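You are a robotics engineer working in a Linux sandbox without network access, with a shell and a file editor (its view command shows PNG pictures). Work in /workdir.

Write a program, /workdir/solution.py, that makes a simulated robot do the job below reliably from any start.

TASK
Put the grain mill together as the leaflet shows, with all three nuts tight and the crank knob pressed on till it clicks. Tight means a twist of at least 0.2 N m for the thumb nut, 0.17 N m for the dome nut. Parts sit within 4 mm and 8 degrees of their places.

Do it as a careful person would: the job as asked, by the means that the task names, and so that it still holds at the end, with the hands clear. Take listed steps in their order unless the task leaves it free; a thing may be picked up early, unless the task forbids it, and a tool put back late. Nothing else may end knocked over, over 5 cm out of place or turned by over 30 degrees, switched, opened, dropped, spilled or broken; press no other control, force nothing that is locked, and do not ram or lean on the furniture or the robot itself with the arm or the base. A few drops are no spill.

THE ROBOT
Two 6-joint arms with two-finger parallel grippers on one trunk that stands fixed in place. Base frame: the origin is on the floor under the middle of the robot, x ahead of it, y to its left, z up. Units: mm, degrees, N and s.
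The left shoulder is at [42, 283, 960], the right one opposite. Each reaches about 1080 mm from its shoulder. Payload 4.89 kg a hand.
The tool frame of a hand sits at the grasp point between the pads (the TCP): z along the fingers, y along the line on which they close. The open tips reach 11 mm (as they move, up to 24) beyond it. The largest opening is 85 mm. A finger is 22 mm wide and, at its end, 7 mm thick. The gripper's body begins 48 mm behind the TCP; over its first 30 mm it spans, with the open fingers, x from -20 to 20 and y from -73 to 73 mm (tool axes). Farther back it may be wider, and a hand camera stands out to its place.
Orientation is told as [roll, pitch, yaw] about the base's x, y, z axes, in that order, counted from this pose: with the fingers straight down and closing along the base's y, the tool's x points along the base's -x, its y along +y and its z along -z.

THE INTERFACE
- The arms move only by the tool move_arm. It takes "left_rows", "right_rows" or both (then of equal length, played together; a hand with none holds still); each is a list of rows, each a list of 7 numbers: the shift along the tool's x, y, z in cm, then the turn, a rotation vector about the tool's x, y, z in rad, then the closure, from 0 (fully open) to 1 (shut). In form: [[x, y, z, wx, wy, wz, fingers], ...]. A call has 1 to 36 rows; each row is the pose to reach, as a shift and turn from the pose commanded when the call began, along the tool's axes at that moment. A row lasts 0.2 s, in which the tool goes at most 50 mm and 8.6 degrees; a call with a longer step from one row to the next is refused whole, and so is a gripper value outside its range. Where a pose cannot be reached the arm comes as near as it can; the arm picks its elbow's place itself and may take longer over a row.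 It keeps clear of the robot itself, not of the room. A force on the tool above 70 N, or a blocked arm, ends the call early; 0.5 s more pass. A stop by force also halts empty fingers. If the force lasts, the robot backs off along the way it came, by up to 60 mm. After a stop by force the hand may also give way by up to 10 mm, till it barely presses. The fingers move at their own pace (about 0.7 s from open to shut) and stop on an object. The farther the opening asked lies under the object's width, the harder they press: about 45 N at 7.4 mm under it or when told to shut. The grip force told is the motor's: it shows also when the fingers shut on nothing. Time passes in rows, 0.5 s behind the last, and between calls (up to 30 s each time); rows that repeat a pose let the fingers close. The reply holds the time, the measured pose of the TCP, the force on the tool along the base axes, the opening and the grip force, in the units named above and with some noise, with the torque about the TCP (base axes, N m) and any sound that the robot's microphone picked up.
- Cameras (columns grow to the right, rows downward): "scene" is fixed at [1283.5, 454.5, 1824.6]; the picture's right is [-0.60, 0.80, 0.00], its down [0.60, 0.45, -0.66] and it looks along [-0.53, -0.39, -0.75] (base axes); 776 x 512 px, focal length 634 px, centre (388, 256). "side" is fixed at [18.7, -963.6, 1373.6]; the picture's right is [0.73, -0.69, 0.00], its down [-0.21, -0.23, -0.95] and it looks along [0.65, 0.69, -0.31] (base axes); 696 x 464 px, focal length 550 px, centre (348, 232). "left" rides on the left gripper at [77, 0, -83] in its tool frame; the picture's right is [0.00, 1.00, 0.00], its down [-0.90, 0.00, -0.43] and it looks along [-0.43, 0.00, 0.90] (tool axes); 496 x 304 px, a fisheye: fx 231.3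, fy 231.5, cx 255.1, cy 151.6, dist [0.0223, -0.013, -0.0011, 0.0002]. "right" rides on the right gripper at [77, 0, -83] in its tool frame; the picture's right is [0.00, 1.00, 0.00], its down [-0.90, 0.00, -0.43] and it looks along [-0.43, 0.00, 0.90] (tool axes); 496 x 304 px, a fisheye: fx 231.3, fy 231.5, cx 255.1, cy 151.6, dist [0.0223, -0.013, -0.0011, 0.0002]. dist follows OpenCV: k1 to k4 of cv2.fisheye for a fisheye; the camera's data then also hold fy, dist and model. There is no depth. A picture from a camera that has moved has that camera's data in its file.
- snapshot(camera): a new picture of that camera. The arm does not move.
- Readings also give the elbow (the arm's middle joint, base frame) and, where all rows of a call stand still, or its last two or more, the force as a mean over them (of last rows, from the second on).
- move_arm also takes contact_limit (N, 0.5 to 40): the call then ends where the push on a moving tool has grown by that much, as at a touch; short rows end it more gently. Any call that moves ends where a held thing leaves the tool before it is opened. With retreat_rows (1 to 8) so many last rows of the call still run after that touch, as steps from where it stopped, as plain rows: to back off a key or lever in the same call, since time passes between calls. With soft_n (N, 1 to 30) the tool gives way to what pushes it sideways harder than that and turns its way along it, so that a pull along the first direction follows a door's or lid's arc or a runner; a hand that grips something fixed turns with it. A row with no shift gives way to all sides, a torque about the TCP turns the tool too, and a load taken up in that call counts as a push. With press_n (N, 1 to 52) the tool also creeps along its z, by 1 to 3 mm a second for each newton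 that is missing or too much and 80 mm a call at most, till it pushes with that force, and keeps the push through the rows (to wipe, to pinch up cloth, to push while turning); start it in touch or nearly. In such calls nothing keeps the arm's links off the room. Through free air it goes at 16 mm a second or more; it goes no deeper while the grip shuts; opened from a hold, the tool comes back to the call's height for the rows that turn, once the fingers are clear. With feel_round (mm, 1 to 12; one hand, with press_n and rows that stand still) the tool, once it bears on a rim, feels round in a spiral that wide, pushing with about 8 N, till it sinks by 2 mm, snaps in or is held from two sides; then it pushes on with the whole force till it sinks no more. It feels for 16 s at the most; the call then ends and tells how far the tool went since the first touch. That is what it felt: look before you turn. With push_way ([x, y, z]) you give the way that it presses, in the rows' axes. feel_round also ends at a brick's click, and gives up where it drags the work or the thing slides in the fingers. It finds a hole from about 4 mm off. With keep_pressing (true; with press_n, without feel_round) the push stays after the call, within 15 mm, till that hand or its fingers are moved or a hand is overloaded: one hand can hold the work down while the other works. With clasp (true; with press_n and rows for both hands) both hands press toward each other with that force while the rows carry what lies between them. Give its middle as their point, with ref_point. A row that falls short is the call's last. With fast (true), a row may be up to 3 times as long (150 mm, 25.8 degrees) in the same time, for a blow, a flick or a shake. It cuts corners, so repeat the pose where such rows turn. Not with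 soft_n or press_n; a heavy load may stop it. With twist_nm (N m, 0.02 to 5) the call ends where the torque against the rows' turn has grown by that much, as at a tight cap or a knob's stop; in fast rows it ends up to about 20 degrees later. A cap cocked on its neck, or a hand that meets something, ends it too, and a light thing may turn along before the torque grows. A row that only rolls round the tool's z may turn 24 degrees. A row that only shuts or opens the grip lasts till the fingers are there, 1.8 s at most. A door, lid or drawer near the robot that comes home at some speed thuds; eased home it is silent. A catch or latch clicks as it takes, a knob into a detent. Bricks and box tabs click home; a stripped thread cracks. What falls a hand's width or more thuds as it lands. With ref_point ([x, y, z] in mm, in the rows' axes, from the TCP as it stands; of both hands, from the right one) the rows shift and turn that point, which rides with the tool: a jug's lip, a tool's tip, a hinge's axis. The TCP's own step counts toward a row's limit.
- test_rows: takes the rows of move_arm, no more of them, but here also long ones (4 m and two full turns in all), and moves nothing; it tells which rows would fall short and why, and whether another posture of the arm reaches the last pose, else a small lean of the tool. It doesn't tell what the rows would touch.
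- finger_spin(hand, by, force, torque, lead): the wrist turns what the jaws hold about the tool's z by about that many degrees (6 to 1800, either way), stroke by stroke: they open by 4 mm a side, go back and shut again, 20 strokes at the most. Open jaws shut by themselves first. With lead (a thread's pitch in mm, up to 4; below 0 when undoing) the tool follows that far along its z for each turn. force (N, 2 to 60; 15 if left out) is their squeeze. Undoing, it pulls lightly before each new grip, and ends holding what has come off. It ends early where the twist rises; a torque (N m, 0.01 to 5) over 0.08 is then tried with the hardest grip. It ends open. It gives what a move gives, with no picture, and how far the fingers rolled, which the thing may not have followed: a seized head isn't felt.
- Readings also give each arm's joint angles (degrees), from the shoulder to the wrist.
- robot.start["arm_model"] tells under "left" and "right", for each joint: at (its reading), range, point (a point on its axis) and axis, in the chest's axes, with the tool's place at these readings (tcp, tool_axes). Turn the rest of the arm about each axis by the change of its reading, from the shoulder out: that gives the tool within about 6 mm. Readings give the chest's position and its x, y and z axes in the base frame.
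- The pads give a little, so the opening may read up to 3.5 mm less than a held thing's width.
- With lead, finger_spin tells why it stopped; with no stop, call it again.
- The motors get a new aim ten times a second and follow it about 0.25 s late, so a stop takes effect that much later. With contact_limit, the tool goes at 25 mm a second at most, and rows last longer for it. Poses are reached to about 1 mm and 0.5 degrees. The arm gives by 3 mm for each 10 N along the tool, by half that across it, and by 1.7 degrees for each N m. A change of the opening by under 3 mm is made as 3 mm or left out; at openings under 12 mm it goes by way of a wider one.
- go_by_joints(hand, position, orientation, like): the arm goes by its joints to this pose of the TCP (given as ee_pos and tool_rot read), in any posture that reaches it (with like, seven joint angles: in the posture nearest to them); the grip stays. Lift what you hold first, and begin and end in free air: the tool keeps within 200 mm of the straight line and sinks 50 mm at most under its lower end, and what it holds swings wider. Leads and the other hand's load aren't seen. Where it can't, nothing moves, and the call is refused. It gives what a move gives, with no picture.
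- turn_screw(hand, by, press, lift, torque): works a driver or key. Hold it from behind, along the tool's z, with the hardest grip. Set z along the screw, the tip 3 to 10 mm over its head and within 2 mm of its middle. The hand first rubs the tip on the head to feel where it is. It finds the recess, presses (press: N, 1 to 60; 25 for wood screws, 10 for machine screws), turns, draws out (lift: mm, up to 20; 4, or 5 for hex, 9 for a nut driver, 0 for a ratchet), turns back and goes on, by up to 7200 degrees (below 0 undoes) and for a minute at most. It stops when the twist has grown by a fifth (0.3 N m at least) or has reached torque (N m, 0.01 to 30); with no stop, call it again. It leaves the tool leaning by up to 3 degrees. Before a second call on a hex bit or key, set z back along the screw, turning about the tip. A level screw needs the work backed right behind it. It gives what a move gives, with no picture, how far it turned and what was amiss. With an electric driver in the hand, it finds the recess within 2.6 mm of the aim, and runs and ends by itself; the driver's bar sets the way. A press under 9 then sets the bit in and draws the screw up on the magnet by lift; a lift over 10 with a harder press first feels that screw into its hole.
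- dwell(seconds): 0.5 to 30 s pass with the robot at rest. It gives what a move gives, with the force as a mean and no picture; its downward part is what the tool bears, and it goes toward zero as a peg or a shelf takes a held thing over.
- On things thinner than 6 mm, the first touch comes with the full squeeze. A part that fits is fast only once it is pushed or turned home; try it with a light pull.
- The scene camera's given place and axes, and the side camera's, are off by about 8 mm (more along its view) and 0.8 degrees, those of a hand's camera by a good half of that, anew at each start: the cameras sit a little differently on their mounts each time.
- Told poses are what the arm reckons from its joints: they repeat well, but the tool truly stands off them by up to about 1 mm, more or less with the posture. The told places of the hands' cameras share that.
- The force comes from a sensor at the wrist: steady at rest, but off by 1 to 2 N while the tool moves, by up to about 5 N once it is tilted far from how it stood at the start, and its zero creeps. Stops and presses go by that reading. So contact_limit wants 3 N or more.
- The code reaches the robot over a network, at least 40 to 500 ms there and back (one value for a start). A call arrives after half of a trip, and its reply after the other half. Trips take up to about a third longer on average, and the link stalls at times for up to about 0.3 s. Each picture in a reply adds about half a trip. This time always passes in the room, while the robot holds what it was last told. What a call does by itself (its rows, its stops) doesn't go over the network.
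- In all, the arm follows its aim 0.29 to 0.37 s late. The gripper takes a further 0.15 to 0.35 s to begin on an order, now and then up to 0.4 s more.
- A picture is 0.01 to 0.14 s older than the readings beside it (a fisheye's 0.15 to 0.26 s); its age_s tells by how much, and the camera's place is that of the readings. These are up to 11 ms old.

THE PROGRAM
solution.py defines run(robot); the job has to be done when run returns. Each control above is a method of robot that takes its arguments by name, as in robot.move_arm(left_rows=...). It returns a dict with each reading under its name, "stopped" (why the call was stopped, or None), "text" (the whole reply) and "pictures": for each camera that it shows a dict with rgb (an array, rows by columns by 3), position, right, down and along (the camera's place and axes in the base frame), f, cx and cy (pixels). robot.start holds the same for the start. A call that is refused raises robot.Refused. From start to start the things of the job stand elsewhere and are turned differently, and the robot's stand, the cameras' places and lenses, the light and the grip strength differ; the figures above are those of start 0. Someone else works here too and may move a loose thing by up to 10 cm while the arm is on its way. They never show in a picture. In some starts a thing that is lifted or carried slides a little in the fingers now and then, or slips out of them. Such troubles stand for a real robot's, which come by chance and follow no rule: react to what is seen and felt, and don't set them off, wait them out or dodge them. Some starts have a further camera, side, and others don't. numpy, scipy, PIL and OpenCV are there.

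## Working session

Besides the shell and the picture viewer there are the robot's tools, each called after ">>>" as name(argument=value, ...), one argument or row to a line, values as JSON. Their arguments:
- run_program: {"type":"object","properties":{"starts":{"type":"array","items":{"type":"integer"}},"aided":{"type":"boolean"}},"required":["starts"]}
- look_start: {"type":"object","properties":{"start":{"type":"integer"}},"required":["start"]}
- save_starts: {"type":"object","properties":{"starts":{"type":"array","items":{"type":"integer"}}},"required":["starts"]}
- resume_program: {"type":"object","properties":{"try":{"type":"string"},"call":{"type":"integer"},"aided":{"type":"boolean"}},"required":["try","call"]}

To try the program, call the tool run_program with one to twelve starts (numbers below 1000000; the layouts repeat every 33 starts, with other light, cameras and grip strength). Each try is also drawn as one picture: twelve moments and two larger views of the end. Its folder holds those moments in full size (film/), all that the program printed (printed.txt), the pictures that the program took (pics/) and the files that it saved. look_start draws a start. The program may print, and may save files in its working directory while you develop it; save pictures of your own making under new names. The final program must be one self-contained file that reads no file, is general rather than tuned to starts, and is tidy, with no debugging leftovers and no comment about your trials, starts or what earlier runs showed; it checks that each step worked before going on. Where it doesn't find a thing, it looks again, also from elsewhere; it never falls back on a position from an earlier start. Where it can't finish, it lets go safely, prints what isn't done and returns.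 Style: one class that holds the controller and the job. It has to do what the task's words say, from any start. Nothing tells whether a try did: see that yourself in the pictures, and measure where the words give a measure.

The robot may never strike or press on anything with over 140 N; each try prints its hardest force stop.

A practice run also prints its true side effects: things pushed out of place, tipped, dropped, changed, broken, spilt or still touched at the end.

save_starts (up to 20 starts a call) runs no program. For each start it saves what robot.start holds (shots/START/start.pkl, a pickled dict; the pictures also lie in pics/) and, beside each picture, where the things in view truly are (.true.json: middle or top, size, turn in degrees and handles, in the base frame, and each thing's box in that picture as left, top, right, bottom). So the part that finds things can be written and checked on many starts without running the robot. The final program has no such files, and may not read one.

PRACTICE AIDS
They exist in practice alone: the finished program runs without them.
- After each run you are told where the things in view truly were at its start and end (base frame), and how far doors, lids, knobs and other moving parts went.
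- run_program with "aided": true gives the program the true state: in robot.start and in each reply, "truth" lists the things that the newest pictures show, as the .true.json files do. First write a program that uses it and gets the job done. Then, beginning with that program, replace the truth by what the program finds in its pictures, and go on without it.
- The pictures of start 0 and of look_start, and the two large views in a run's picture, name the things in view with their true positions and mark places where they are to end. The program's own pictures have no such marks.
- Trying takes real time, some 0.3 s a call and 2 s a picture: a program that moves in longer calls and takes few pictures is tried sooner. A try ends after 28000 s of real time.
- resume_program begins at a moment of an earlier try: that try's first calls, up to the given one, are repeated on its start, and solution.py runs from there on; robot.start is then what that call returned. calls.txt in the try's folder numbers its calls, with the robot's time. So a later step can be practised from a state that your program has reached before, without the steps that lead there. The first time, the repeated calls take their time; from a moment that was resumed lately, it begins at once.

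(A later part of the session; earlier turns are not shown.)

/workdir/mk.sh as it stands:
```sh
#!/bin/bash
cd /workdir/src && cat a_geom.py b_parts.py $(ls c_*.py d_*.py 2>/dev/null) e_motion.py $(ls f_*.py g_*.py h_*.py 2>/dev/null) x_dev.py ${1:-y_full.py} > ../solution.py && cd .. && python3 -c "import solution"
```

>>> run_program(
  starts=[231,235,240,244,249,253,257,261],
  aided=true,
)

```text
start 231: the program ran to its end; ended at 1053 s after 412 calls; force stops 0; side effects: none; picture: runs/039_start231/film.png
truly, at the start (base frame, mm): mill body middle [737.0, -28.0, 1013.0], turned 1.0 degrees; bed stone middle [659.0, 486.0, 933.0], turned 51.0 degrees; mill spring middle [843.0, -343.0, 933.0], turned 118.0 degrees; runner stone middle [657.0, 344.0, 934.0], turned -176.0 degrees; mill spindle middle [810.0, 255.0, 1011.0], turned -90.0 degrees; feed cone middle [825.0, -290.0, 934.0], turned -90.0 degrees; stone casing middle [792.0, 355.0, 948.0], turned -90.0 degrees; grain hopper middle [792.0, 485.0, 951.0], turned -90.0 degrees; mill bridge middle [750.0, -163.0, 938.0], turned 0.0 degrees; bronze bushing middle [736.0, -334.0, 932.0], turned 94.0 degrees; nylon collar middle [762.0, -261.0, 933.0], turned 162.0 degrees; mill crank middle [740.0, -220.0, 948.0], turned 0.0 degrees; flour tray middle [751.0, 150.0, 946.0], turned -90.0 degrees; thumb nut middle [655.0, -266.0, 930.0], turned 89.0 degrees; thumb nut middle [673.0, -333.0, 930.0], turned 11.0 degrees; dome nut middle [775.0, -340.0, 933.0], turned -90.0 degrees
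truly, at the end (base frame, mm): mill body middle [694.0, -29.0, 1013.0], turned -90.0 degrees; bed stone middle [694.0, -29.0, 1000.0], turned 8.0 degrees; mill spring middle [694.0, -28.0, 1000.0], turned 133.0 degrees; runner stone middle [694.0, -29.0, 1021.0], turned 145.0 degrees; mill spindle middle [881.0, 332.0, 920.0], turned 168.0 degrees; feed cone middle [825.0, -290.0, 934.0], turned -90.0 degrees; stone casing middle [791.0, 355.0, 948.0], turned -90.0 degrees; grain hopper middle [792.0, 485.0, 951.0], turned -90.0 degrees; mill bridge middle [750.0, -163.0, 938.0], turned 0.0 degrees; bronze bushing middle [736.0, -334.0, 932.0], turned 94.0 degrees; nylon collar middle [762.0, -261.0, 933.0], turned 162.0 degrees; mill crank middle [740.0, -220.0, 948.0], turned 0.0 degrees; flour tray middle [751.0, 150.0, 946.0], turned -90.0 degrees; thumb nut middle [655.0, -266.0, 930.0], turned 89.0 degrees; thumb nut middle [673.0, -333.0, 930.0], turned 11.0 degrees; dome nut middle [775.0, -340.0, 933.0], turned -90.0 degrees
forced drop
there is no room to grip the spindle
there is no room to grip the spindle
there is no room to grip the spindle
there is no room to grip the spindle
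there is no room to grip the spindle
Not done: fit the spindle; fit the feed cone

start 235: the program ran to its end; ended at 920 s after 366 calls; force stops 0; side effects: none; picture: runs/039_start235/film.png
truly, at the start (base frame, mm): mill body middle [683.0, -75.0, 1013.0], turned -78.0 degrees; bed stone middle [646.0, 379.0, 933.0], turned -92.0 degrees; mill spring middle [799.0, -389.0, 933.0], turned 89.0 degrees; runner stone middle [642.0, 259.0, 934.0], turned -92.0 degrees; mill spindle middle [758.0, 210.0, 1011.0], turned -92.0 degrees; feed cone middle [775.0, -340.0, 934.0], turned -90.0 degrees; stone casing middle [744.0, 310.0, 948.0], turned -92.0 degrees; grain hopper middle [754.0, 490.0, 951.0], turned 92.0 degrees; mill bridge middle [700.0, -213.0, 938.0], turned 0.0 degrees; bronze bushing middle [683.0, -382.0, 932.0], turned -61.0 degrees; nylon collar middle [734.0, -298.0, 933.0], turned -2.0 degrees; mill crank middle [647.0, -279.0, 947.0], turned 178.0 degrees; flour tray middle [706.0, 101.0, 946.0], turned 95.0 degrees; thumb nut middle [625.0, -335.0, 930.0], turned -90.0 degrees; thumb nut middle [686.0, -326.0, 930.0], turned -177.0 degrees; dome nut middle [725.0, -390.0, 933.0], turned -90.0 degrees
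truly, at the end (base frame, mm): mill body middle [685.0, -69.0, 1013.0], turned -90.0 degrees; bed stone middle [685.0, -69.0, 1000.0], turned -130.0 degrees; mill spring middle [686.0, -69.0, 1000.0], turned 110.0 degrees; runner stone middle [687.0, -72.0, 1021.0], turned -118.0 degrees; mill spindle middle [689.0, -74.0, 1061.0], turned 62.0 degrees; feed cone middle [775.0, -340.0, 934.0], turned -90.0 degrees; stone casing middle [744.0, 310.0, 948.0], turned -92.0 degrees; grain hopper middle [754.0, 490.0, 951.0], turned 92.0 degrees; mill bridge middle [700.0, -213.0, 938.0], turned 0.0 degrees; bronze bushing middle [683.0, -382.0, 932.0], turned -61.0 degrees; nylon collar middle [734.0, -298.0, 933.0], turned -2.0 degrees; mill crank middle [647.0, -279.0, 947.0], turned 178.0 degrees; flour tray middle [706.0, 101.0, 946.0], turned 95.0 degrees; thumb nut middle [625.0, -335.0, 930.0], turned -90.0 degrees; thumb nut middle [686.0, -326.0, 930.0], turned -177.0 degrees; dome nut middle [725.0, -390.0, 933.0], turned -90.0 degrees
forced drop
the spindle slipped out of the fingers
the spindle slipped out of the fingers
the spindle was not found
the spindle was not found
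the spindle was not found
Not done: fit the spindle; fit the feed cone

start 240: the program ran to its end; ended at 415 s after 172 calls; force stops 0; side effects: none; picture: runs/039_start240/film.png
truly, at the start (base frame, mm): mill body middle [669.0, -82.0, 1013.0], turned -93.0 degrees; bed stone middle [638.0, 456.0, 933.0], turned 108.0 degrees; mill spring middle [775.0, -390.0, 933.0], turned -90.0 degrees; runner stone middle [618.0, 235.0, 934.0], turned 23.0 degrees; mill spindle middle [772.0, 197.0, 1011.0], turned -92.0 degrees; feed cone middle [775.0, -340.0, 934.0], turned -90.0 degrees; stone casing middle [775.0, 281.0, 948.0], turned -85.0 degrees; grain hopper middle [768.0, 420.0, 951.0], turned -68.0 degrees; mill bridge middle [700.0, -213.0, 938.0], turned 0.0 degrees; bronze bushing middle [790.0, -279.0, 932.0], turned 25.0 degrees; nylon collar middle [675.0, -390.0, 933.0], turned -90.0 degrees; mill crank middle [690.0, -270.0, 948.0], turned 0.0 degrees; flour tray middle [676.0, 96.0, 946.0], turned 178.0 degrees; thumb nut middle [664.0, -318.0, 930.0], turned 47.0 degrees; thumb nut middle [625.0, -392.0, 930.0], turned -90.0 degrees; dome nut middle [725.0, -390.0, 933.0], turned -90.0 degrees
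truly, at the end (base frame, mm): mill body middle [670.0, -70.0, 1013.0], turned -90.0 degrees; bed stone middle [670.0, -70.0, 1000.0], turned 52.0 degrees; mill spring middle [671.0, -69.0, 1000.0], turned -60.0 degrees; runner stone middle [671.0, -70.0, 1021.0], turned -11.0 degrees; mill spindle middle [671.0, -70.0, 1061.0], turned 170.0 degrees; feed cone middle [670.0, -69.0, 1043.0], turned 39.0 degrees; stone casing middle [775.0, 282.0, 948.0], turned -85.0 degrees; grain hopper middle [767.0, 422.0, 951.0], turned -68.0 degrees; mill bridge middle [700.0, -213.0, 938.0], turned 0.0 degrees; bronze bushing middle [790.0, -279.0, 932.0], turned 25.0 degrees; nylon collar middle [675.0, -390.0, 933.0], turned -90.0 degrees; mill crank middle [690.0, -270.0, 948.0], turned 0.0 degrees; flour tray middle [676.0, 96.0, 946.0], turned 178.0 degrees; thumb nut middle [664.0, -318.0, 930.0], turned 47.0 degrees; thumb nut middle [625.0, -392.0, 930.0], turned -90.0 degrees; dome nut middle [725.0, -390.0, 933.0], turned -90.0 degrees
forced drop
The mill is put together.

start 244: the program ran to its end; ended at 562 s after 209 calls; force stops 0; side effects: none; picture: runs/039_start244/film.png
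truly, at the start (base frame, mm): mill body middle [722.0, 27.0, 1013.0], turned -77.0 degrees; bed stone middle [692.0, 470.0, 933.0], turned -90.0 degrees; mill spring middle [841.0, -290.0, 933.0], turned 159.0 degrees; runner stone middle [644.0, 380.0, 932.0], turned -7.0 degrees; mill spindle middle [810.0, 305.0, 1011.0], turned -90.0 degrees; feed cone middle [825.0, -240.0, 934.0], turned -90.0 degrees; stone casing middle [792.0, 405.0, 948.0], turned -90.0 degrees; grain hopper middle [812.0, 531.0, 951.0], turned -79.0 degrees; mill bridge middle [750.0, -113.0, 938.0], turned 0.0 degrees; bronze bushing middle [841.0, -178.0, 932.0], turned 158.0 degrees; nylon collar middle [725.0, -290.0, 933.0], turned -90.0 degrees; mill crank middle [740.0, -170.0, 948.0], turned 0.0 degrees; flour tray middle [711.0, 223.0, 946.0], turned 86.0 degrees; thumb nut middle [675.0, -235.0, 930.0], turned -90.0 degrees; thumb nut middle [675.0, -292.0, 930.0], turned -90.0 degrees; dome nut middle [653.0, -182.0, 933.0], turned 49.0 degrees
truly, at the end (base frame, mm): mill body middle [690.0, 31.0, 1013.0], turned -90.0 degrees; bed stone middle [691.0, 31.0, 1000.0], turned -126.0 degrees; mill spring middle [690.0, 32.0, 1000.0], turned 178.0 degrees; runner stone middle [690.0, 31.0, 1021.0], turned -47.0 degrees; mill spindle middle [877.0, 129.0, 920.0], turned -133.0 degrees; feed cone middle [825.0, -240.0, 934.0], turned -90.0 degrees; stone casing middle [792.0, 405.0, 948.0], turned -90.0 degrees; grain hopper middle [812.0, 531.0, 951.0], turned -79.0 degrees; mill bridge middle [750.0, -113.0, 938.0], turned 0.0 degrees; bronze bushing middle [841.0, -178.0, 932.0], turned 158.0 degrees; nylon collar middle [725.0, -290.0, 933.0], turned -90.0 degrees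; mill crank middle [740.0, -170.0, 948.0], turned 0.0 degrees; flour tray middle [711.0, 223.0, 946.0], turned 86.0 degrees; thumb nut middle [675.0, -235.0, 930.0], turned -90.0 degrees; thumb nut middle [675.0, -292.0, 930.0], turned -90.0 degrees; dome nut middle [653.0, -182.0, 933.0], turned 49.0 degrees
the bed stone slipped out of the fingers
forced drop
the grip on the spindle missed
the grip on the spindle missed
the grip on the spindle missed
the grip on the spindle missed
the grip on the spindle missed
Not done: fit the spindle; fit the feed cone

start 249: the program ran to its end; ended at 1209 s after 412 calls; force stops 0; side effects: none; picture: runs/039_start249/film.png
truly, at the start (base frame, mm): mill body middle [664.0, -24.0, 1013.0], turned -95.0 degrees; bed stone middle [573.0, 489.0, 933.0], turned 91.0 degrees; mill spring middle [675.0, -344.0, 933.0], turned 153.0 degrees; runner stone middle [561.0, 361.0, 934.0], turned 30.0 degrees; mill spindle middle [710.0, 252.0, 1011.0], turned -91.0 degrees; feed cone middle [743.0, -253.0, 934.0], turned 131.0 degrees; stone casing middle [693.0, 353.0, 948.0], turned -91.0 degrees; grain hopper middle [694.0, 483.0, 951.0], turned -91.0 degrees; mill bridge middle [650.0, -163.0, 938.0], turned 0.0 degrees; bronze bushing middle [604.0, -323.0, 932.0], turned 154.0 degrees; nylon collar middle [773.0, -318.0, 925.0], turned -87.0 degrees; mill crank middle [640.0, -220.0, 948.0], turned 0.0 degrees; flour tray middle [650.0, 148.0, 946.0], turned -91.0 degrees; thumb nut middle [542.0, -253.0, 926.0], turned -44.0 degrees; thumb nut middle [544.0, -368.0, 926.0], turned 131.0 degrees; dome nut middle [538.0, -179.0, 929.0], turned -125.0 degrees
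truly, at the end (base frame, mm): mill body middle [664.0, -24.0, 1013.0], turned -95.0 degrees; bed stone middle [664.0, -25.0, 1000.0], turned 36.0 degrees; mill spring middle [663.0, -25.0, 1000.0], turned -120.0 degrees; runner stone middle [665.0, -24.0, 1021.0], turned -10.0 degrees; mill spindle middle [798.0, -29.0, 920.0], turned -44.0 degrees; feed cone middle [743.0, -253.0, 934.0], turned 131.0 degrees; stone casing middle [693.0, 353.0, 948.0], turned -91.0 degrees; grain hopper middle [694.0, 483.0, 951.0], turned -91.0 degrees; mill bridge middle [650.0, -163.0, 938.0], turned 0.0 degrees; bronze bushing middle [604.0, -323.0, 932.0], turned 154.0 degrees; nylon collar middle [773.0, -318.0, 925.0], turned -87.0 degrees; mill crank middle [640.0, -220.0, 948.0], turned 0.0 degrees; flour tray middle [650.0, 148.0, 946.0], turned -91.0 degrees; thumb nut middle [542.0, -253.0, 926.0], turned -44.0 degrees; thumb nut middle [544.0, -368.0, 926.0], turned 131.0 degrees; dome nut middle [538.0, -179.0, 929.0], turned -125.0 degrees
forced drop
the spindle is not in its seat
there is no room to grip the spindle
there is no room to grip the spindle
there is no room to grip the spindle
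there is no room to grip the spindle
Not done: fit the spindle; fit the feed cone

start 253: the program ran to its end; ended at 808 s after 295 calls; force stops 0; side effects: none; picture: runs/039_start253/film.png
truly, at the start (base frame, mm): mill body middle [618.0, 54.0, 1013.0], turned -92.0 degrees; bed stone middle [548.0, 580.0, 932.0], turned 139.0 degrees; mill spring middle [725.0, -240.0, 933.0], turned -90.0 degrees; runner stone middle [596.0, 427.0, 934.0], turned 27.0 degrees; mill spindle middle [706.0, 343.0, 1011.0], turned -92.0 degrees; feed cone middle [759.0, -195.0, 931.0], turned 105.0 degrees; stone casing middle [729.0, 423.0, 948.0], turned -97.0 degrees; grain hopper middle [695.0, 574.0, 951.0], turned -92.0 degrees; mill bridge middle [650.0, -63.0, 938.0], turned 0.0 degrees; bronze bushing middle [540.0, -88.0, 925.0], turned 118.0 degrees; nylon collar middle [632.0, -211.0, 933.0], turned -1.0 degrees; mill crank middle [640.0, -120.0, 948.0], turned 0.0 degrees; flour tray middle [675.0, 232.0, 946.0], turned -81.0 degrees; thumb nut middle [558.0, -190.0, 930.0], turned -79.0 degrees; thumb nut middle [575.0, -242.0, 930.0], turned -90.0 degrees; dome nut middle [675.0, -240.0, 933.0], turned -90.0 degrees
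truly, at the end (base frame, mm): mill body middle [585.0, 81.0, 1013.0], turned -90.0 degrees; bed stone middle [584.0, 81.0, 1000.0], turned 101.0 degrees; runner stone middle [585.0, 80.0, 1021.0], turned -6.0 degrees; mill spindle middle [585.0, 80.0, 1061.0], turned -6.0 degrees; feed cone middle [585.0, 81.0, 1043.0], turned 72.0 degrees; stone casing middle [729.0, 423.0, 948.0], turned -97.0 degrees; grain hopper middle [695.0, 574.0, 951.0], turned -92.0 degrees; mill bridge middle [650.0, -63.0, 938.0], turned 0.0 degrees; bronze bushing middle [540.0, -88.0, 925.0], turned 118.0 degrees; nylon collar middle [632.0, -211.0, 933.0], turned -1.0 degrees; mill crank middle [640.0, -120.0, 948.0], turned 0.0 degrees; flour tray middle [675.0, 226.0, 946.0], turned -81.0 degrees; thumb nut middle [558.0, -190.0, 930.0], turned -79.0 degrees; thumb nut middle [575.0, -242.0, 930.0], turned -90.0 degrees; dome nut middle [590.0, -335.0, 925.0], turned -96.0 degrees; crank knob middle [770.0, -147.0, 929.0], turned -5.0 degrees
forced drop
the spindle slipped out of the fingers
the spindle slipped out of the fingers
the spindle is not in its seat
the grip on the knob missed
The mill is put together.

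start 257: the program ran to its end; ended at 1215 s after 475 calls; force stops 0; side effects: none; picture: runs/039_start257/film.png
truly, at the start (base frame, mm): mill body middle [669.0, -30.0, 1013.0], turned -80.0 degrees; bed stone middle [568.0, 484.0, 933.0], turned 61.0 degrees; mill spring middle [725.0, -340.0, 933.0], turned -90.0 degrees; runner stone middle [580.0, 371.0, 934.0], turned 163.0 degrees; mill spindle middle [710.0, 255.0, 1011.0], turned -90.0 degrees; feed cone middle [746.0, -267.0, 934.0], turned 136.0 degrees; stone casing middle [706.0, 352.0, 948.0], turned -168.0 degrees; grain hopper middle [708.0, 520.0, 951.0], turned -158.0 degrees; mill bridge middle [650.0, -163.0, 938.0], turned 0.0 degrees; bronze bushing middle [625.0, -290.0, 932.0], turned -90.0 degrees; nylon collar middle [625.0, -340.0, 933.0], turned -90.0 degrees; mill crank middle [640.0, -220.0, 948.0], turned 0.0 degrees; flour tray middle [651.0, 150.0, 946.0], turned -90.0 degrees; thumb nut middle [544.0, -245.0, 927.0], turned 176.0 degrees; thumb nut middle [540.0, -319.0, 926.0], turned 76.0 degrees; dome nut middle [666.0, -337.0, 933.0], turned -172.0 degrees
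truly, at the end (base frame, mm): mill body middle [675.0, -25.0, 1013.0], turned -90.0 degrees; bed stone middle [675.0, -24.0, 1000.0], turned 12.0 degrees; mill spring middle [675.0, -24.0, 1000.0], turned -68.0 degrees; runner stone middle [661.0, -12.0, 1021.0], turned 157.0 degrees; mill spindle middle [762.0, -99.0, 920.0], turned -89.0 degrees; feed cone middle [767.0, -339.0, 926.0], turned 163.0 degrees; stone casing middle [710.0, 332.0, 948.0], turned -169.0 degrees; grain hopper middle [715.0, 498.0, 951.0], turned -159.0 degrees; mill bridge middle [650.0, -163.0, 938.0], turned 0.0 degrees; bronze bushing middle [625.0, -290.0, 932.0], turned -90.0 degrees; nylon collar middle [625.0, -340.0, 933.0], turned -90.0 degrees; mill crank middle [640.0, -220.0, 948.0], turned 0.0 degrees; flour tray middle [652.0, 129.0, 946.0], turned -91.0 degrees; thumb nut middle [544.0, -245.0, 927.0], turned 176.0 degrees; thumb nut middle [540.0, -319.0, 926.0], turned 76.0 degrees; dome nut middle [666.0, -337.0, 933.0], turned -172.0 degrees
the runner stone slipped out of the fingers
forced drop
the spindle is not in its seat
the spindle is not in its seat
there is no room to grip the spindle
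there is no room to grip the spindle
there is no room to grip the spindle
Not done: fit the spindle; fit the feed cone

start 261: the program ran to its end; ended at 827 s after 316 calls; force stops 0; side effects: none; picture: runs/039_start261/film.png
truly, at the start (base frame, mm): mill body middle [732.0, -34.0, 1013.0], turned -90.0 degrees; bed stone middle [837.0, 170.0, 933.0], turned 11.0 degrees; mill spring middle [654.0, -291.0, 933.0], turned 22.0 degrees; runner stone middle [650.0, 299.0, 933.0], turned -68.0 degrees; mill spindle middle [814.0, 259.0, 1011.0], turned -91.0 degrees; feed cone middle [785.0, -274.0, 934.0], turned 73.0 degrees; stone casing middle [798.0, 359.0, 948.0], turned -91.0 degrees; grain hopper middle [734.0, 510.0, 951.0], turned -123.0 degrees; mill bridge middle [750.0, -163.0, 938.0], turned 0.0 degrees; bronze bushing middle [725.0, -290.0, 932.0], turned -90.0 degrees; nylon collar middle [725.0, -340.0, 933.0], turned -90.0 degrees; mill crank middle [740.0, -220.0, 948.0], turned 0.0 degrees; flour tray middle [696.0, 144.0, 946.0], turned -97.0 degrees; thumb nut middle [658.0, -359.0, 930.0], turned -69.0 degrees; thumb nut middle [836.0, -233.0, 930.0], turned 112.0 degrees; dome nut middle [859.0, -312.0, 930.0], turned 172.0 degrees
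truly, at the end (base frame, mm): mill body middle [690.0, -30.0, 1013.0], turned -90.0 degrees; bed stone middle [690.0, -31.0, 1000.0], turned -16.0 degrees; mill spring middle [690.0, -31.0, 1000.0], turned -1.0 degrees; runner stone middle [689.0, -34.0, 1021.0], turned -163.0 degrees; mill spindle middle [690.0, -35.0, 1079.0], turned -61.0 degrees; feed cone middle [785.0, -274.0, 934.0], turned 73.0 degrees; stone casing middle [798.0, 359.0, 948.0], turned -91.0 degrees; grain hopper middle [734.0, 510.0, 951.0], turned -123.0 degrees; mill bridge middle [750.0, -163.0, 938.0], turned 0.0 degrees; bronze bushing middle [725.0, -290.0, 932.0], turned -90.0 degrees; nylon collar middle [725.0, -340.0, 933.0], turned -90.0 degrees; mill crank middle [740.0, -220.0, 948.0], turned 0.0 degrees; flour tray middle [696.0, 144.0, 946.0], turned -97.0 degrees; thumb nut middle [658.0, -359.0, 930.0], turned -69.0 degrees; thumb nut middle [836.0, -233.0, 930.0], turned 112.0 degrees; dome nut middle [859.0, -312.0, 930.0], turned 172.0 degrees
forced drop
the spindle is not in its seat
the spindle is not in its seat
the spindle is not in its seat
the spindle does not go into its seat
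the spindle is not in its seat
Not done: fit the spindle; fit the feed cone
```

```bash
cd /workdir && ./mk.sh && wc -l solution.py src/*.py && ls runs | tail -12
```

```text
  2590 solution.py
   237 src/a_geom.py
   164 src/b_parts.py
   145 src/c_see.py
   204 src/c_shape.py
    87 src/d_fit.py
   311 src/d_search.py
   327 src/e_motion.py
   353 src/f_look.py
   299 src/g_handle.py
   354 src/h_job.py
   105 src/x_dev.py
    24 src/y_data.py
    40 src/y_drop.py
    10 src/y_exp.py
    19 src/y_force.py
     4 src/y_full.py
    20 src/y_servo.py
  5293 total
038_start218
038_start223
038_start227
038_start229
039_start231
039_start235
039_start240
039_start244
039_start249
039_start253
039_start257
039_start261
```

```bash
cd /workdir && cat src/g_handle.py
```

```text
    # ------------------------------------------------------------ taking and setting down

    def still_there(self, plan):
        """Looks at a part from just over its grip and corrects the plan; tells whether the part shows where it was."""
        part = plan.part
        before, after = sights_of(part.views), sights_of([self.look(plan.hand)])
        scene = self.scene([part.name])
        pose = self.keyed(part, refit(part.look, part.pose, before + after, scene).pose)
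        if edge_score(part.shape, pose, after) < 0.4 * edge_score(part.shape, pose, before):
            return False
        afloat = hover_height(part.shape, pose, scene)
        pose = raised(pose, -afloat * (abs(afloat) < 2))
        plan.start, part.pose = compose(compose(pose, inverse(part.pose)), plan.start), pose
        return True

    def reach_for(self, part, planner):
        """Brings an open hand over a part that is still where it was seen; gives the plan for the grip, if there is one."""
        doubted, perched, part.perched = None, part.perched, False
        for _ in range(4):
            plan = part.pose is not None and planner(part)
            if not perched:
                self.locate(part, plan and plan.hand)
                plan = planner(part)
            if not plan:
                return None
            self.park(OTHER[plan.hand])
            self.closure[plan.hand] = closure_for(plan.grip.width + plan.play)
            self.travel({plan.hand: backed_off(compose(plan.start, plan.grip.pose), 40)}, rest=3)
            if perched or self.still_there(plan) or doubted is not None and np.linalg.norm(doubted - part.pose[0]) < 3:
                return plan
            doubted = part.pose[0]
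        raise Trouble(f"the {part.name} does not stay in its place")

    def grasp(self, plan):
        """Goes down onto a part from over its grip and takes it up."""
        part, hand, take = plan.part, plan.hand, compose(plan.start, plan.grip.pose)
        self.glide({hand: take}, 5, contact_limit=8)
        if self.miss(hand, take) < 4:
            self.set_jaws([hand], 0)
        if self.miss(hand, take) > 4 or not -3.5 < self.opening(hand) - plan.grip.width < 2:
            part.misses.append(take[1])
            raise Trouble(f"the grip on the {part.name} missed")
        planned, part.views = inverse(plan.grip.pose), []
        pose = compose(inverse(self.pose(hand)), plan.start)[0] * [1, 0, 1] + planned[0] * [0, 1, 0], planned[1]
        self.held[hand] = Record(part=part, pose=pose, gripped=pose, width=self.opening(hand), drop=plan.grip.drop,
                                 origin=plan.start, by_wall=abs(point_of(pose, part.shape.centre)[1]) > 20)
        self.shift(hand, 36 * UP, 8, rest=3 * self.held[hand].by_wall)
        if self.held[hand].by_wall:
            self.look(hand)

    def make_room(self, part):
        """Moves a part that cannot be taken straight to its seat, or else what is next to it; tells whether it could."""
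        loose = [other for other in self.parts.values() if other.seat is None and other.pose is not None
                 and other.name not in ("body", "spindle") and np.linalg.norm(other.pose[0] - part.pose[0]) < 110]
        for other in sorted(loose, key=lambda other: np.linalg.norm(other.pose[0] - part.pose[0])):
            plan = self.plan_move(other) and self.reach_for(other, self.plan_move)
            if plan:
                self.grasp(plan)
                self.held[plan.hand].origin = plan.goal
                self.let_go(plan.hand)
                other.misses = []
                return True
        return False

    def pick(self, part):
        """Takes a part up, so that it can go into its seat; gives the hand that holds it.

        Where no room can be made, the fingers are let come nearer to what stands round it."""
        self.leeway = 0
        for _ in range(7):
            plan = self.reach_for(part, self.plan_step)
            if plan:
                self.grasp(plan)
                return plan.hand
            if not self.make_room(part):
                self.leeway = min(self.leeway + 2, 6)
        raise Trouble(f"there is no room to grip the {part.name}")

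    def holding_at(self, hand, pose, height=0.0):
        """The tool pose that holds the part so high over a pose."""
        return raised(compose(pose, inverse(self.held[hand].pose)), height)

    def descend(self, hand, goal, gates, lowest):
        """Lets the held part down over a goal till it touches, slowly at the gates; tells how high it then is."""
        heights = np.arange(self.held_pose(hand)[0][2] - goal[0][2], lowest - 1, -1.0)
        if len(heights) > 1:
            slow = (abs(heights[1:, None] - gates).min(1) < 4) | (heights[1:] < lowest + 10)
            positions, matrix = self.holding_at(hand, goal, heights)
            way = positions, np.array([matrix] * len(heights)), np.where(slow, 1.3, 5)
            self.play(self.paced({hand: way}, 1), contact_limit=5)
        return self.held_pose(hand)[0][2] - goal[0][2]

    def release(self, hand):
        hold, pose = self.held[hand], self.held_pose(hand)
        self.held[hand], hold.part.pose = None, pose
        self.set_jaws([hand], max(hold.width + 9, 14))

    def let_go(self, hand):
        """Puts what a hand holds back where it was taken, or takes the fingers off what they grip."""
        hold = self.held[hand]
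        if hold:
            self.travel({hand: self.holding_at(hand, hold.origin, 36)})
            self.descend(hand, hold.origin, vec(30, 12), -4)
            self.release(hand)
        elif self.closure[hand] == 1 and self.opening(hand) > 2:
            self.set_jaws([hand], self.opening(hand) + 9)

    # ------------------------------------------------------------ putting parts in

    def best_spin(self, hand, step):
        """How to turn the held part in its seat, so that the hand has room and reach."""
        hold = self.held[hand]
        kind = hold.part.kind
        puts = self.holding_at(hand, spun([self.seat_of(step)], kind.fits), hold.drop)
        score = self.rate(hand, puts, (hold.width, hold.width + 8), self.blocks(), step.rise + 2)
        score -= kind.misfits + abs(arm_posture(hand, puts).roll - self.wrist(hand)) / 120
        if score.max() == -np.inf:
            raise Trouble(f"the {step.name} cannot be put in from this grip")
        return kind.fits[score.argmax()]

    def peer_past(self, hand, step, goal):
        """Looks at a seat with the held part drawn aside, from over everything that the mill could put in the way."""
        over, balls = self.holding_at(hand, goal, step.gates.max()), self.held[hand].part.kind.balls
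        away = unit(over[1] @ (1, 0, 0.3) * [-1, -1, 0])
        aside = over[0] + away * (20 + (balls[:, 3] - balls[:, :3] @ goal[1].T @ away).max()), over[1]
        centres, radii = hand_balls(hand, aside, self.tool_balls(hand))
        least = max(lift_needed(self.blocks(), centres, radii + 12), 0)
        for lift in (max(COUNTER + 205 - (centres[:, 2] - radii).min(), least), least):
            if self.route(hand, raised(aside, lift)):
                self.travel({hand: raised(aside, lift)}, rest=3)
                return [self.look(hand)]
        return []

    def aim_at_seat(self, hand, step):
        """Brings the held part over its seat and measures both; gives the pose that it is to take."""
        spin = placed(yaw=self.best_spin(hand, step))
        views = self.peer_past(hand, step, compose(self.seat_of(step), spin))
        seat = self.measure_seat(step, views)
        if seat.score < 0.2:
            views += self.inspect(hand, [point_of(self.parts[step.on].pose, step.mouth)], 230, views)
            seat = self.measure_seat(step, views)
        self.travel({hand: self.holding_at(hand, compose(seat.pose, spin), step.rise)}, rest=3)
        goal = compose(self.measure_seat(step, views + [self.look(hand)]).pose, spin)
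        self.settle(hand, self.holding_at(hand, goal, step.rise))
        return goal

    def wiggle(self, hand):
        """Twists the held part to and fro under a light push, as far as the hand has room, till its square drops in."""
        start, angles = self.held_pose(hand), np.arange(-48, 49, 4)
        room = self.room(hand, self.holding_at(hand, spun([start], angles)), [self.held[hand].width], self.blocks(["spindle"]))
        low, high = angles[(room < 0) & (angles < 0)].max(initial=-52) + 4, angles[(room < 0) & (angles > 0)].min(initial=52) - 4
        for first, last in ((0, high), (high, low), (low, 0)):
            now = self.held_pose(hand)[0], start[1]
            self.bear_along(hand, 3, self.holding_at(hand, spun([now], np.linspace(first, last, abs(last - first) // 4 + 1))))
            if start[0][2] - self.held_pose(hand)[0][2] > 3:
                return

    def circle_in(self, hand):
        """Slides the held part round in widening circles under a light push, till it sinks."""
        top = self.pose(hand)[0][2]
        for radius in (1.6, 2.5, 3.4, 4.3):
            position, matrix = self.aim[hand]
            ring = position + np.vstack([circle(radius, 0, int(8 * radius)), np.zeros((2, 3))])
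            self.bear_along(hand, 3.5, (ring, np.array([matrix] * len(ring))))
            if top - self.pose(hand)[0][2] > 2.2:
                return

    def is_caught(self, hand, shake):
        """Tells whether the held nut sits on its thread, which keeps it from going sideways."""
        middle, places = self.aim[hand], []
        for across in (shake, -shake, 0):
            goal = middle[0] + across * unit(vec(1, 1, 0)) + 0.8 * UP, middle[1]
            self.glide({hand: goal}, 3, rest=2)
            self.aim[hand] = goal
            places.append(self.pose(hand)[0][:2])
        return np.linalg.norm(places[0] - places[1]) < 2 * shake - 2

    def work_in(self, hand, step, goal):
        """Lowers the held part into its seat, feeling for the way where it catches; tells whether it got there.

        The spindle can slide far in the fingers unseen, so where it stops inside its hole, it may well be home."""
        drop, last, stuck = self.held[hand].drop, step.gates.min(), np.inf
        for _ in range(len(step.gates) + 2):
            height = self.descend(hand, goal, step.gates, drop - 1 if drop else -6)
            jammed = height > stuck - 1.5
            if step.name in THREADS:
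                if height < last + 2 and self.is_caught(hand, THREADS[step.name].shake):
                    return True
            elif height < last - (2 if jammed else 3.5):
                if height > drop + 4:
                    self.press(hand, 7, 8)
                return self.held_pose(hand)[0][2] - goal[0][2] < drop + 12
            inside = step.keyed and height < step.gates.max() - 4
            if jammed:
                return inside and step.name == "spindle"
            stuck = height
            if inside:
                self.wiggle(hand)
            else:
                self.circle_in(hand)
            position, matrix = self.held_pose(hand)
            goal = np.append(position[:2], goal[0][2]), rot_z(yaw_of(matrix))
        return False

    def put_in(self, name):
        """Takes a part and sets it in its seat."""
        step, part = STEPS[name], self.parts[name]
        hand = self.pick(part)
        for _ in range(3):
            goal = self.aim_at_seat(hand, step)
            if self.work_in(hand, step, goal):
                if self.held[hand].drop:
                    self.shift(hand, 1.2 * UP)
                self.release(hand)
                seat = compose(inverse(self.body.pose), self.seat_of(step))
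                self.seat(part, placed(*seat[0], yaw_of(self.body.pose[1].T @ part.pose[1])))
                return
            self.glide({hand: raised(self.aim[hand], goal[0][2] + step.rise - self.held_pose(hand)[0][2])}, 8)
        raise Trouble(f"the {name} does not go into its seat")

    # ------------------------------------------------------------ moving the mill

    @staticmethod
    def spare_reach(pose):
        """How much reach upright hands have to spare over the nuts and the knob of a mill that stands so."""
        spots = carried(pose, np.array([[POST, 0, 248], [-POST, 0, 248], [0, 0, 290], [PIN, 0, 305]]))
        return np.max([reach_margin(hand, (spots, np.broadcast_to(DOWN, spots.shape + (3,)))) for hand in SIDE], 0).min(-1)

    def site_score(self, sites):
        """Rates places for the body, as far as there is a lack of reach over its nuts or of room round it."""
        outline = carried(sites, self.body.kind.balls[self.body.kind.balls[:, 2] == 0, :3])
        small = [each for name in LONG_PARTS + SMALL_PARTS if self.parts[name].pose is not None
                 for each in part_blocks(self.parts[name].kind, self.parts[name].pose)]
        room, elbow_room = (block_offsets(blocks, outline)[0].min((-2, -1), initial=99)
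                            for blocks in (self.blocks(without=["body"])[1:], np.reshape(small, (-1, 8))))
        return Record(reach=self.spare_reach(sites), room=room, elbow_room=elbow_room)

    def best_site(self):
        """A free place between the boards where the nuts are in reach and the opening faces the robot."""
        board = self.fixtures["small board"][0]
        places = np.array([(board[0] + x, board[1] + y, COUNTER) for x in range(-65, 40, 5) for y in range(190, 280, 5)])
        site = self.site_score((places, np.broadcast_to(rot_z(-90), (len(places), 3, 3))))
        score = (1.5 * np.minimum(site.reach, 14) + 3 * np.minimum(site.room, 9) + np.minimum(site.room, 20) / 2
                 + np.minimum(site.elbow_room, 58) - np.linalg.norm(places - self.body.pose[0], axis=1) / 10)
        return places[score.argmax()], rot_z(-90)

    def hang_mill(self, pose):
        """Looks whether the body has slid or swung in the two hands, and if so brings it back into this pose."""
        views, best = [self.look(hand) for hand in SIDE], None
        for slide, swing, tilt in product((0, 5, 10, 15), (0, -4, 4, -8, 8, -13, 13), (0, -4, 4, -8, 8)):
            start = compose(compose(pose, ((POST_GRIP - slide) * UP, turn((swing, tilt, 0)))), placed(0, 0, -POST_GRIP))
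            found = self.measure(self.body, views, (6, 6, 6, 5, 5, 3), None, 6, start)
            best = found if not best or found.score > best.score else best
            if best.score > 0.52:
                break
        if best.score > 0.4 and np.linalg.norm(best.pose[0] - pose[0]) > 4:
            change = compose(pose, inverse(best.pose))
            self.glide({hand: compose(change, self.aim[hand]) for hand in SIDE}, 5)

    def carry_mill(self, goal):
        """Lifts the body by its two posts, a hand on each, and sets it down a quarter turn at most from how it was."""
        start = self.body.pose
        share, spin = np.linspace(0, 1, 12), wrap(yaw_of(goal[1]) - yaw_of(start[1]))
        way = start[0] + np.outer(share, (goal[0] - start[0]) * [1, 1, 0]), start[1] @ rot_z(spin * share)
        balls, end = self.body.kind.balls, (way[0][-1], way[1][-1])
        lift = np.clip(lift_needed(self.blocks(without=["body"])[1:], carried(way, balls[:, :3]), balls[:, 3]).max(), 0, 60) + 10
        posts, grips, backs = {}, {}, {}
        for hand, side in SIDE.items():
            matrix = rot_z(180 + 115 * side) @ rot_y(-40) @ DOWN
            posts[hand] = carried(way, vec(side * POST * np.sign(way[1][6, 1, 0]), 0, POST_GRIP)[None])[:, 0]
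            grips[hand] = posts[hand][0] - matrix[:, 2] * (tip_reach(8) - 12), matrix
            backs[hand] = 15 * UP - 40 * matrix[:, 2]
            self.closure[hand] = closure_for(32)
        self.travel({hand: (place + backs[hand], matrix) for hand, (place, matrix) in grips.items()})
        if not self.glide(grips, 5, contact_limit=8):
            self.set_jaws(SIDE, 0)
        if all(abs(self.opening(hand) - 8) < 3 for hand in SIDE):
            self.glide({hand: raised(self.aim[hand], lift) for hand in SIDE}, 8, rest=3)
            self.hang_mill(raised(start, lift))
            self.play(self.paced({hand: (place + posts[hand] - posts[hand][0], np.array([matrix] * len(share)), 8)
                                  for hand, (place, matrix) in self.aim.items()}, 3))
            self.hang_mill(raised(end, lift))
            self.glide({hand: raised(self.aim[hand], -lift - 2) for hand in SIDE}, 2.5)
            self.set_mill(end)
        self.set_jaws(SIDE, 32)
        self.glide({hand: (self.aim[hand][0] + backs[hand], self.aim[hand][1]) for hand in SIDE})

    def site_mill(self):
        """Turns and moves the body where its nuts would be out of reach, its opening faces away or it crowds the parts."""
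        level = True
        for moves in range(5):
            spin, site = wrap(-90 - yaw_of(self.body.pose[1])), self.site_score(self.body.pose)
            if level and abs(spin) < 30 and site.reach > 4 and (moves or site.elbow_room > 45):
                return
            goal = self.best_site()
            self.carry_mill(goal if abs(spin) < 105 else (goal[0], self.body.pose[1] @ rot_z(90 * np.sign(spin))))
            level = slant(self.measure(self.body, self.look_at(self.body), (3, 3, 3, 3, 3, 2), spread=5).pose[1]) < 2
        raise Trouble("the body could not be brought into reach")
```

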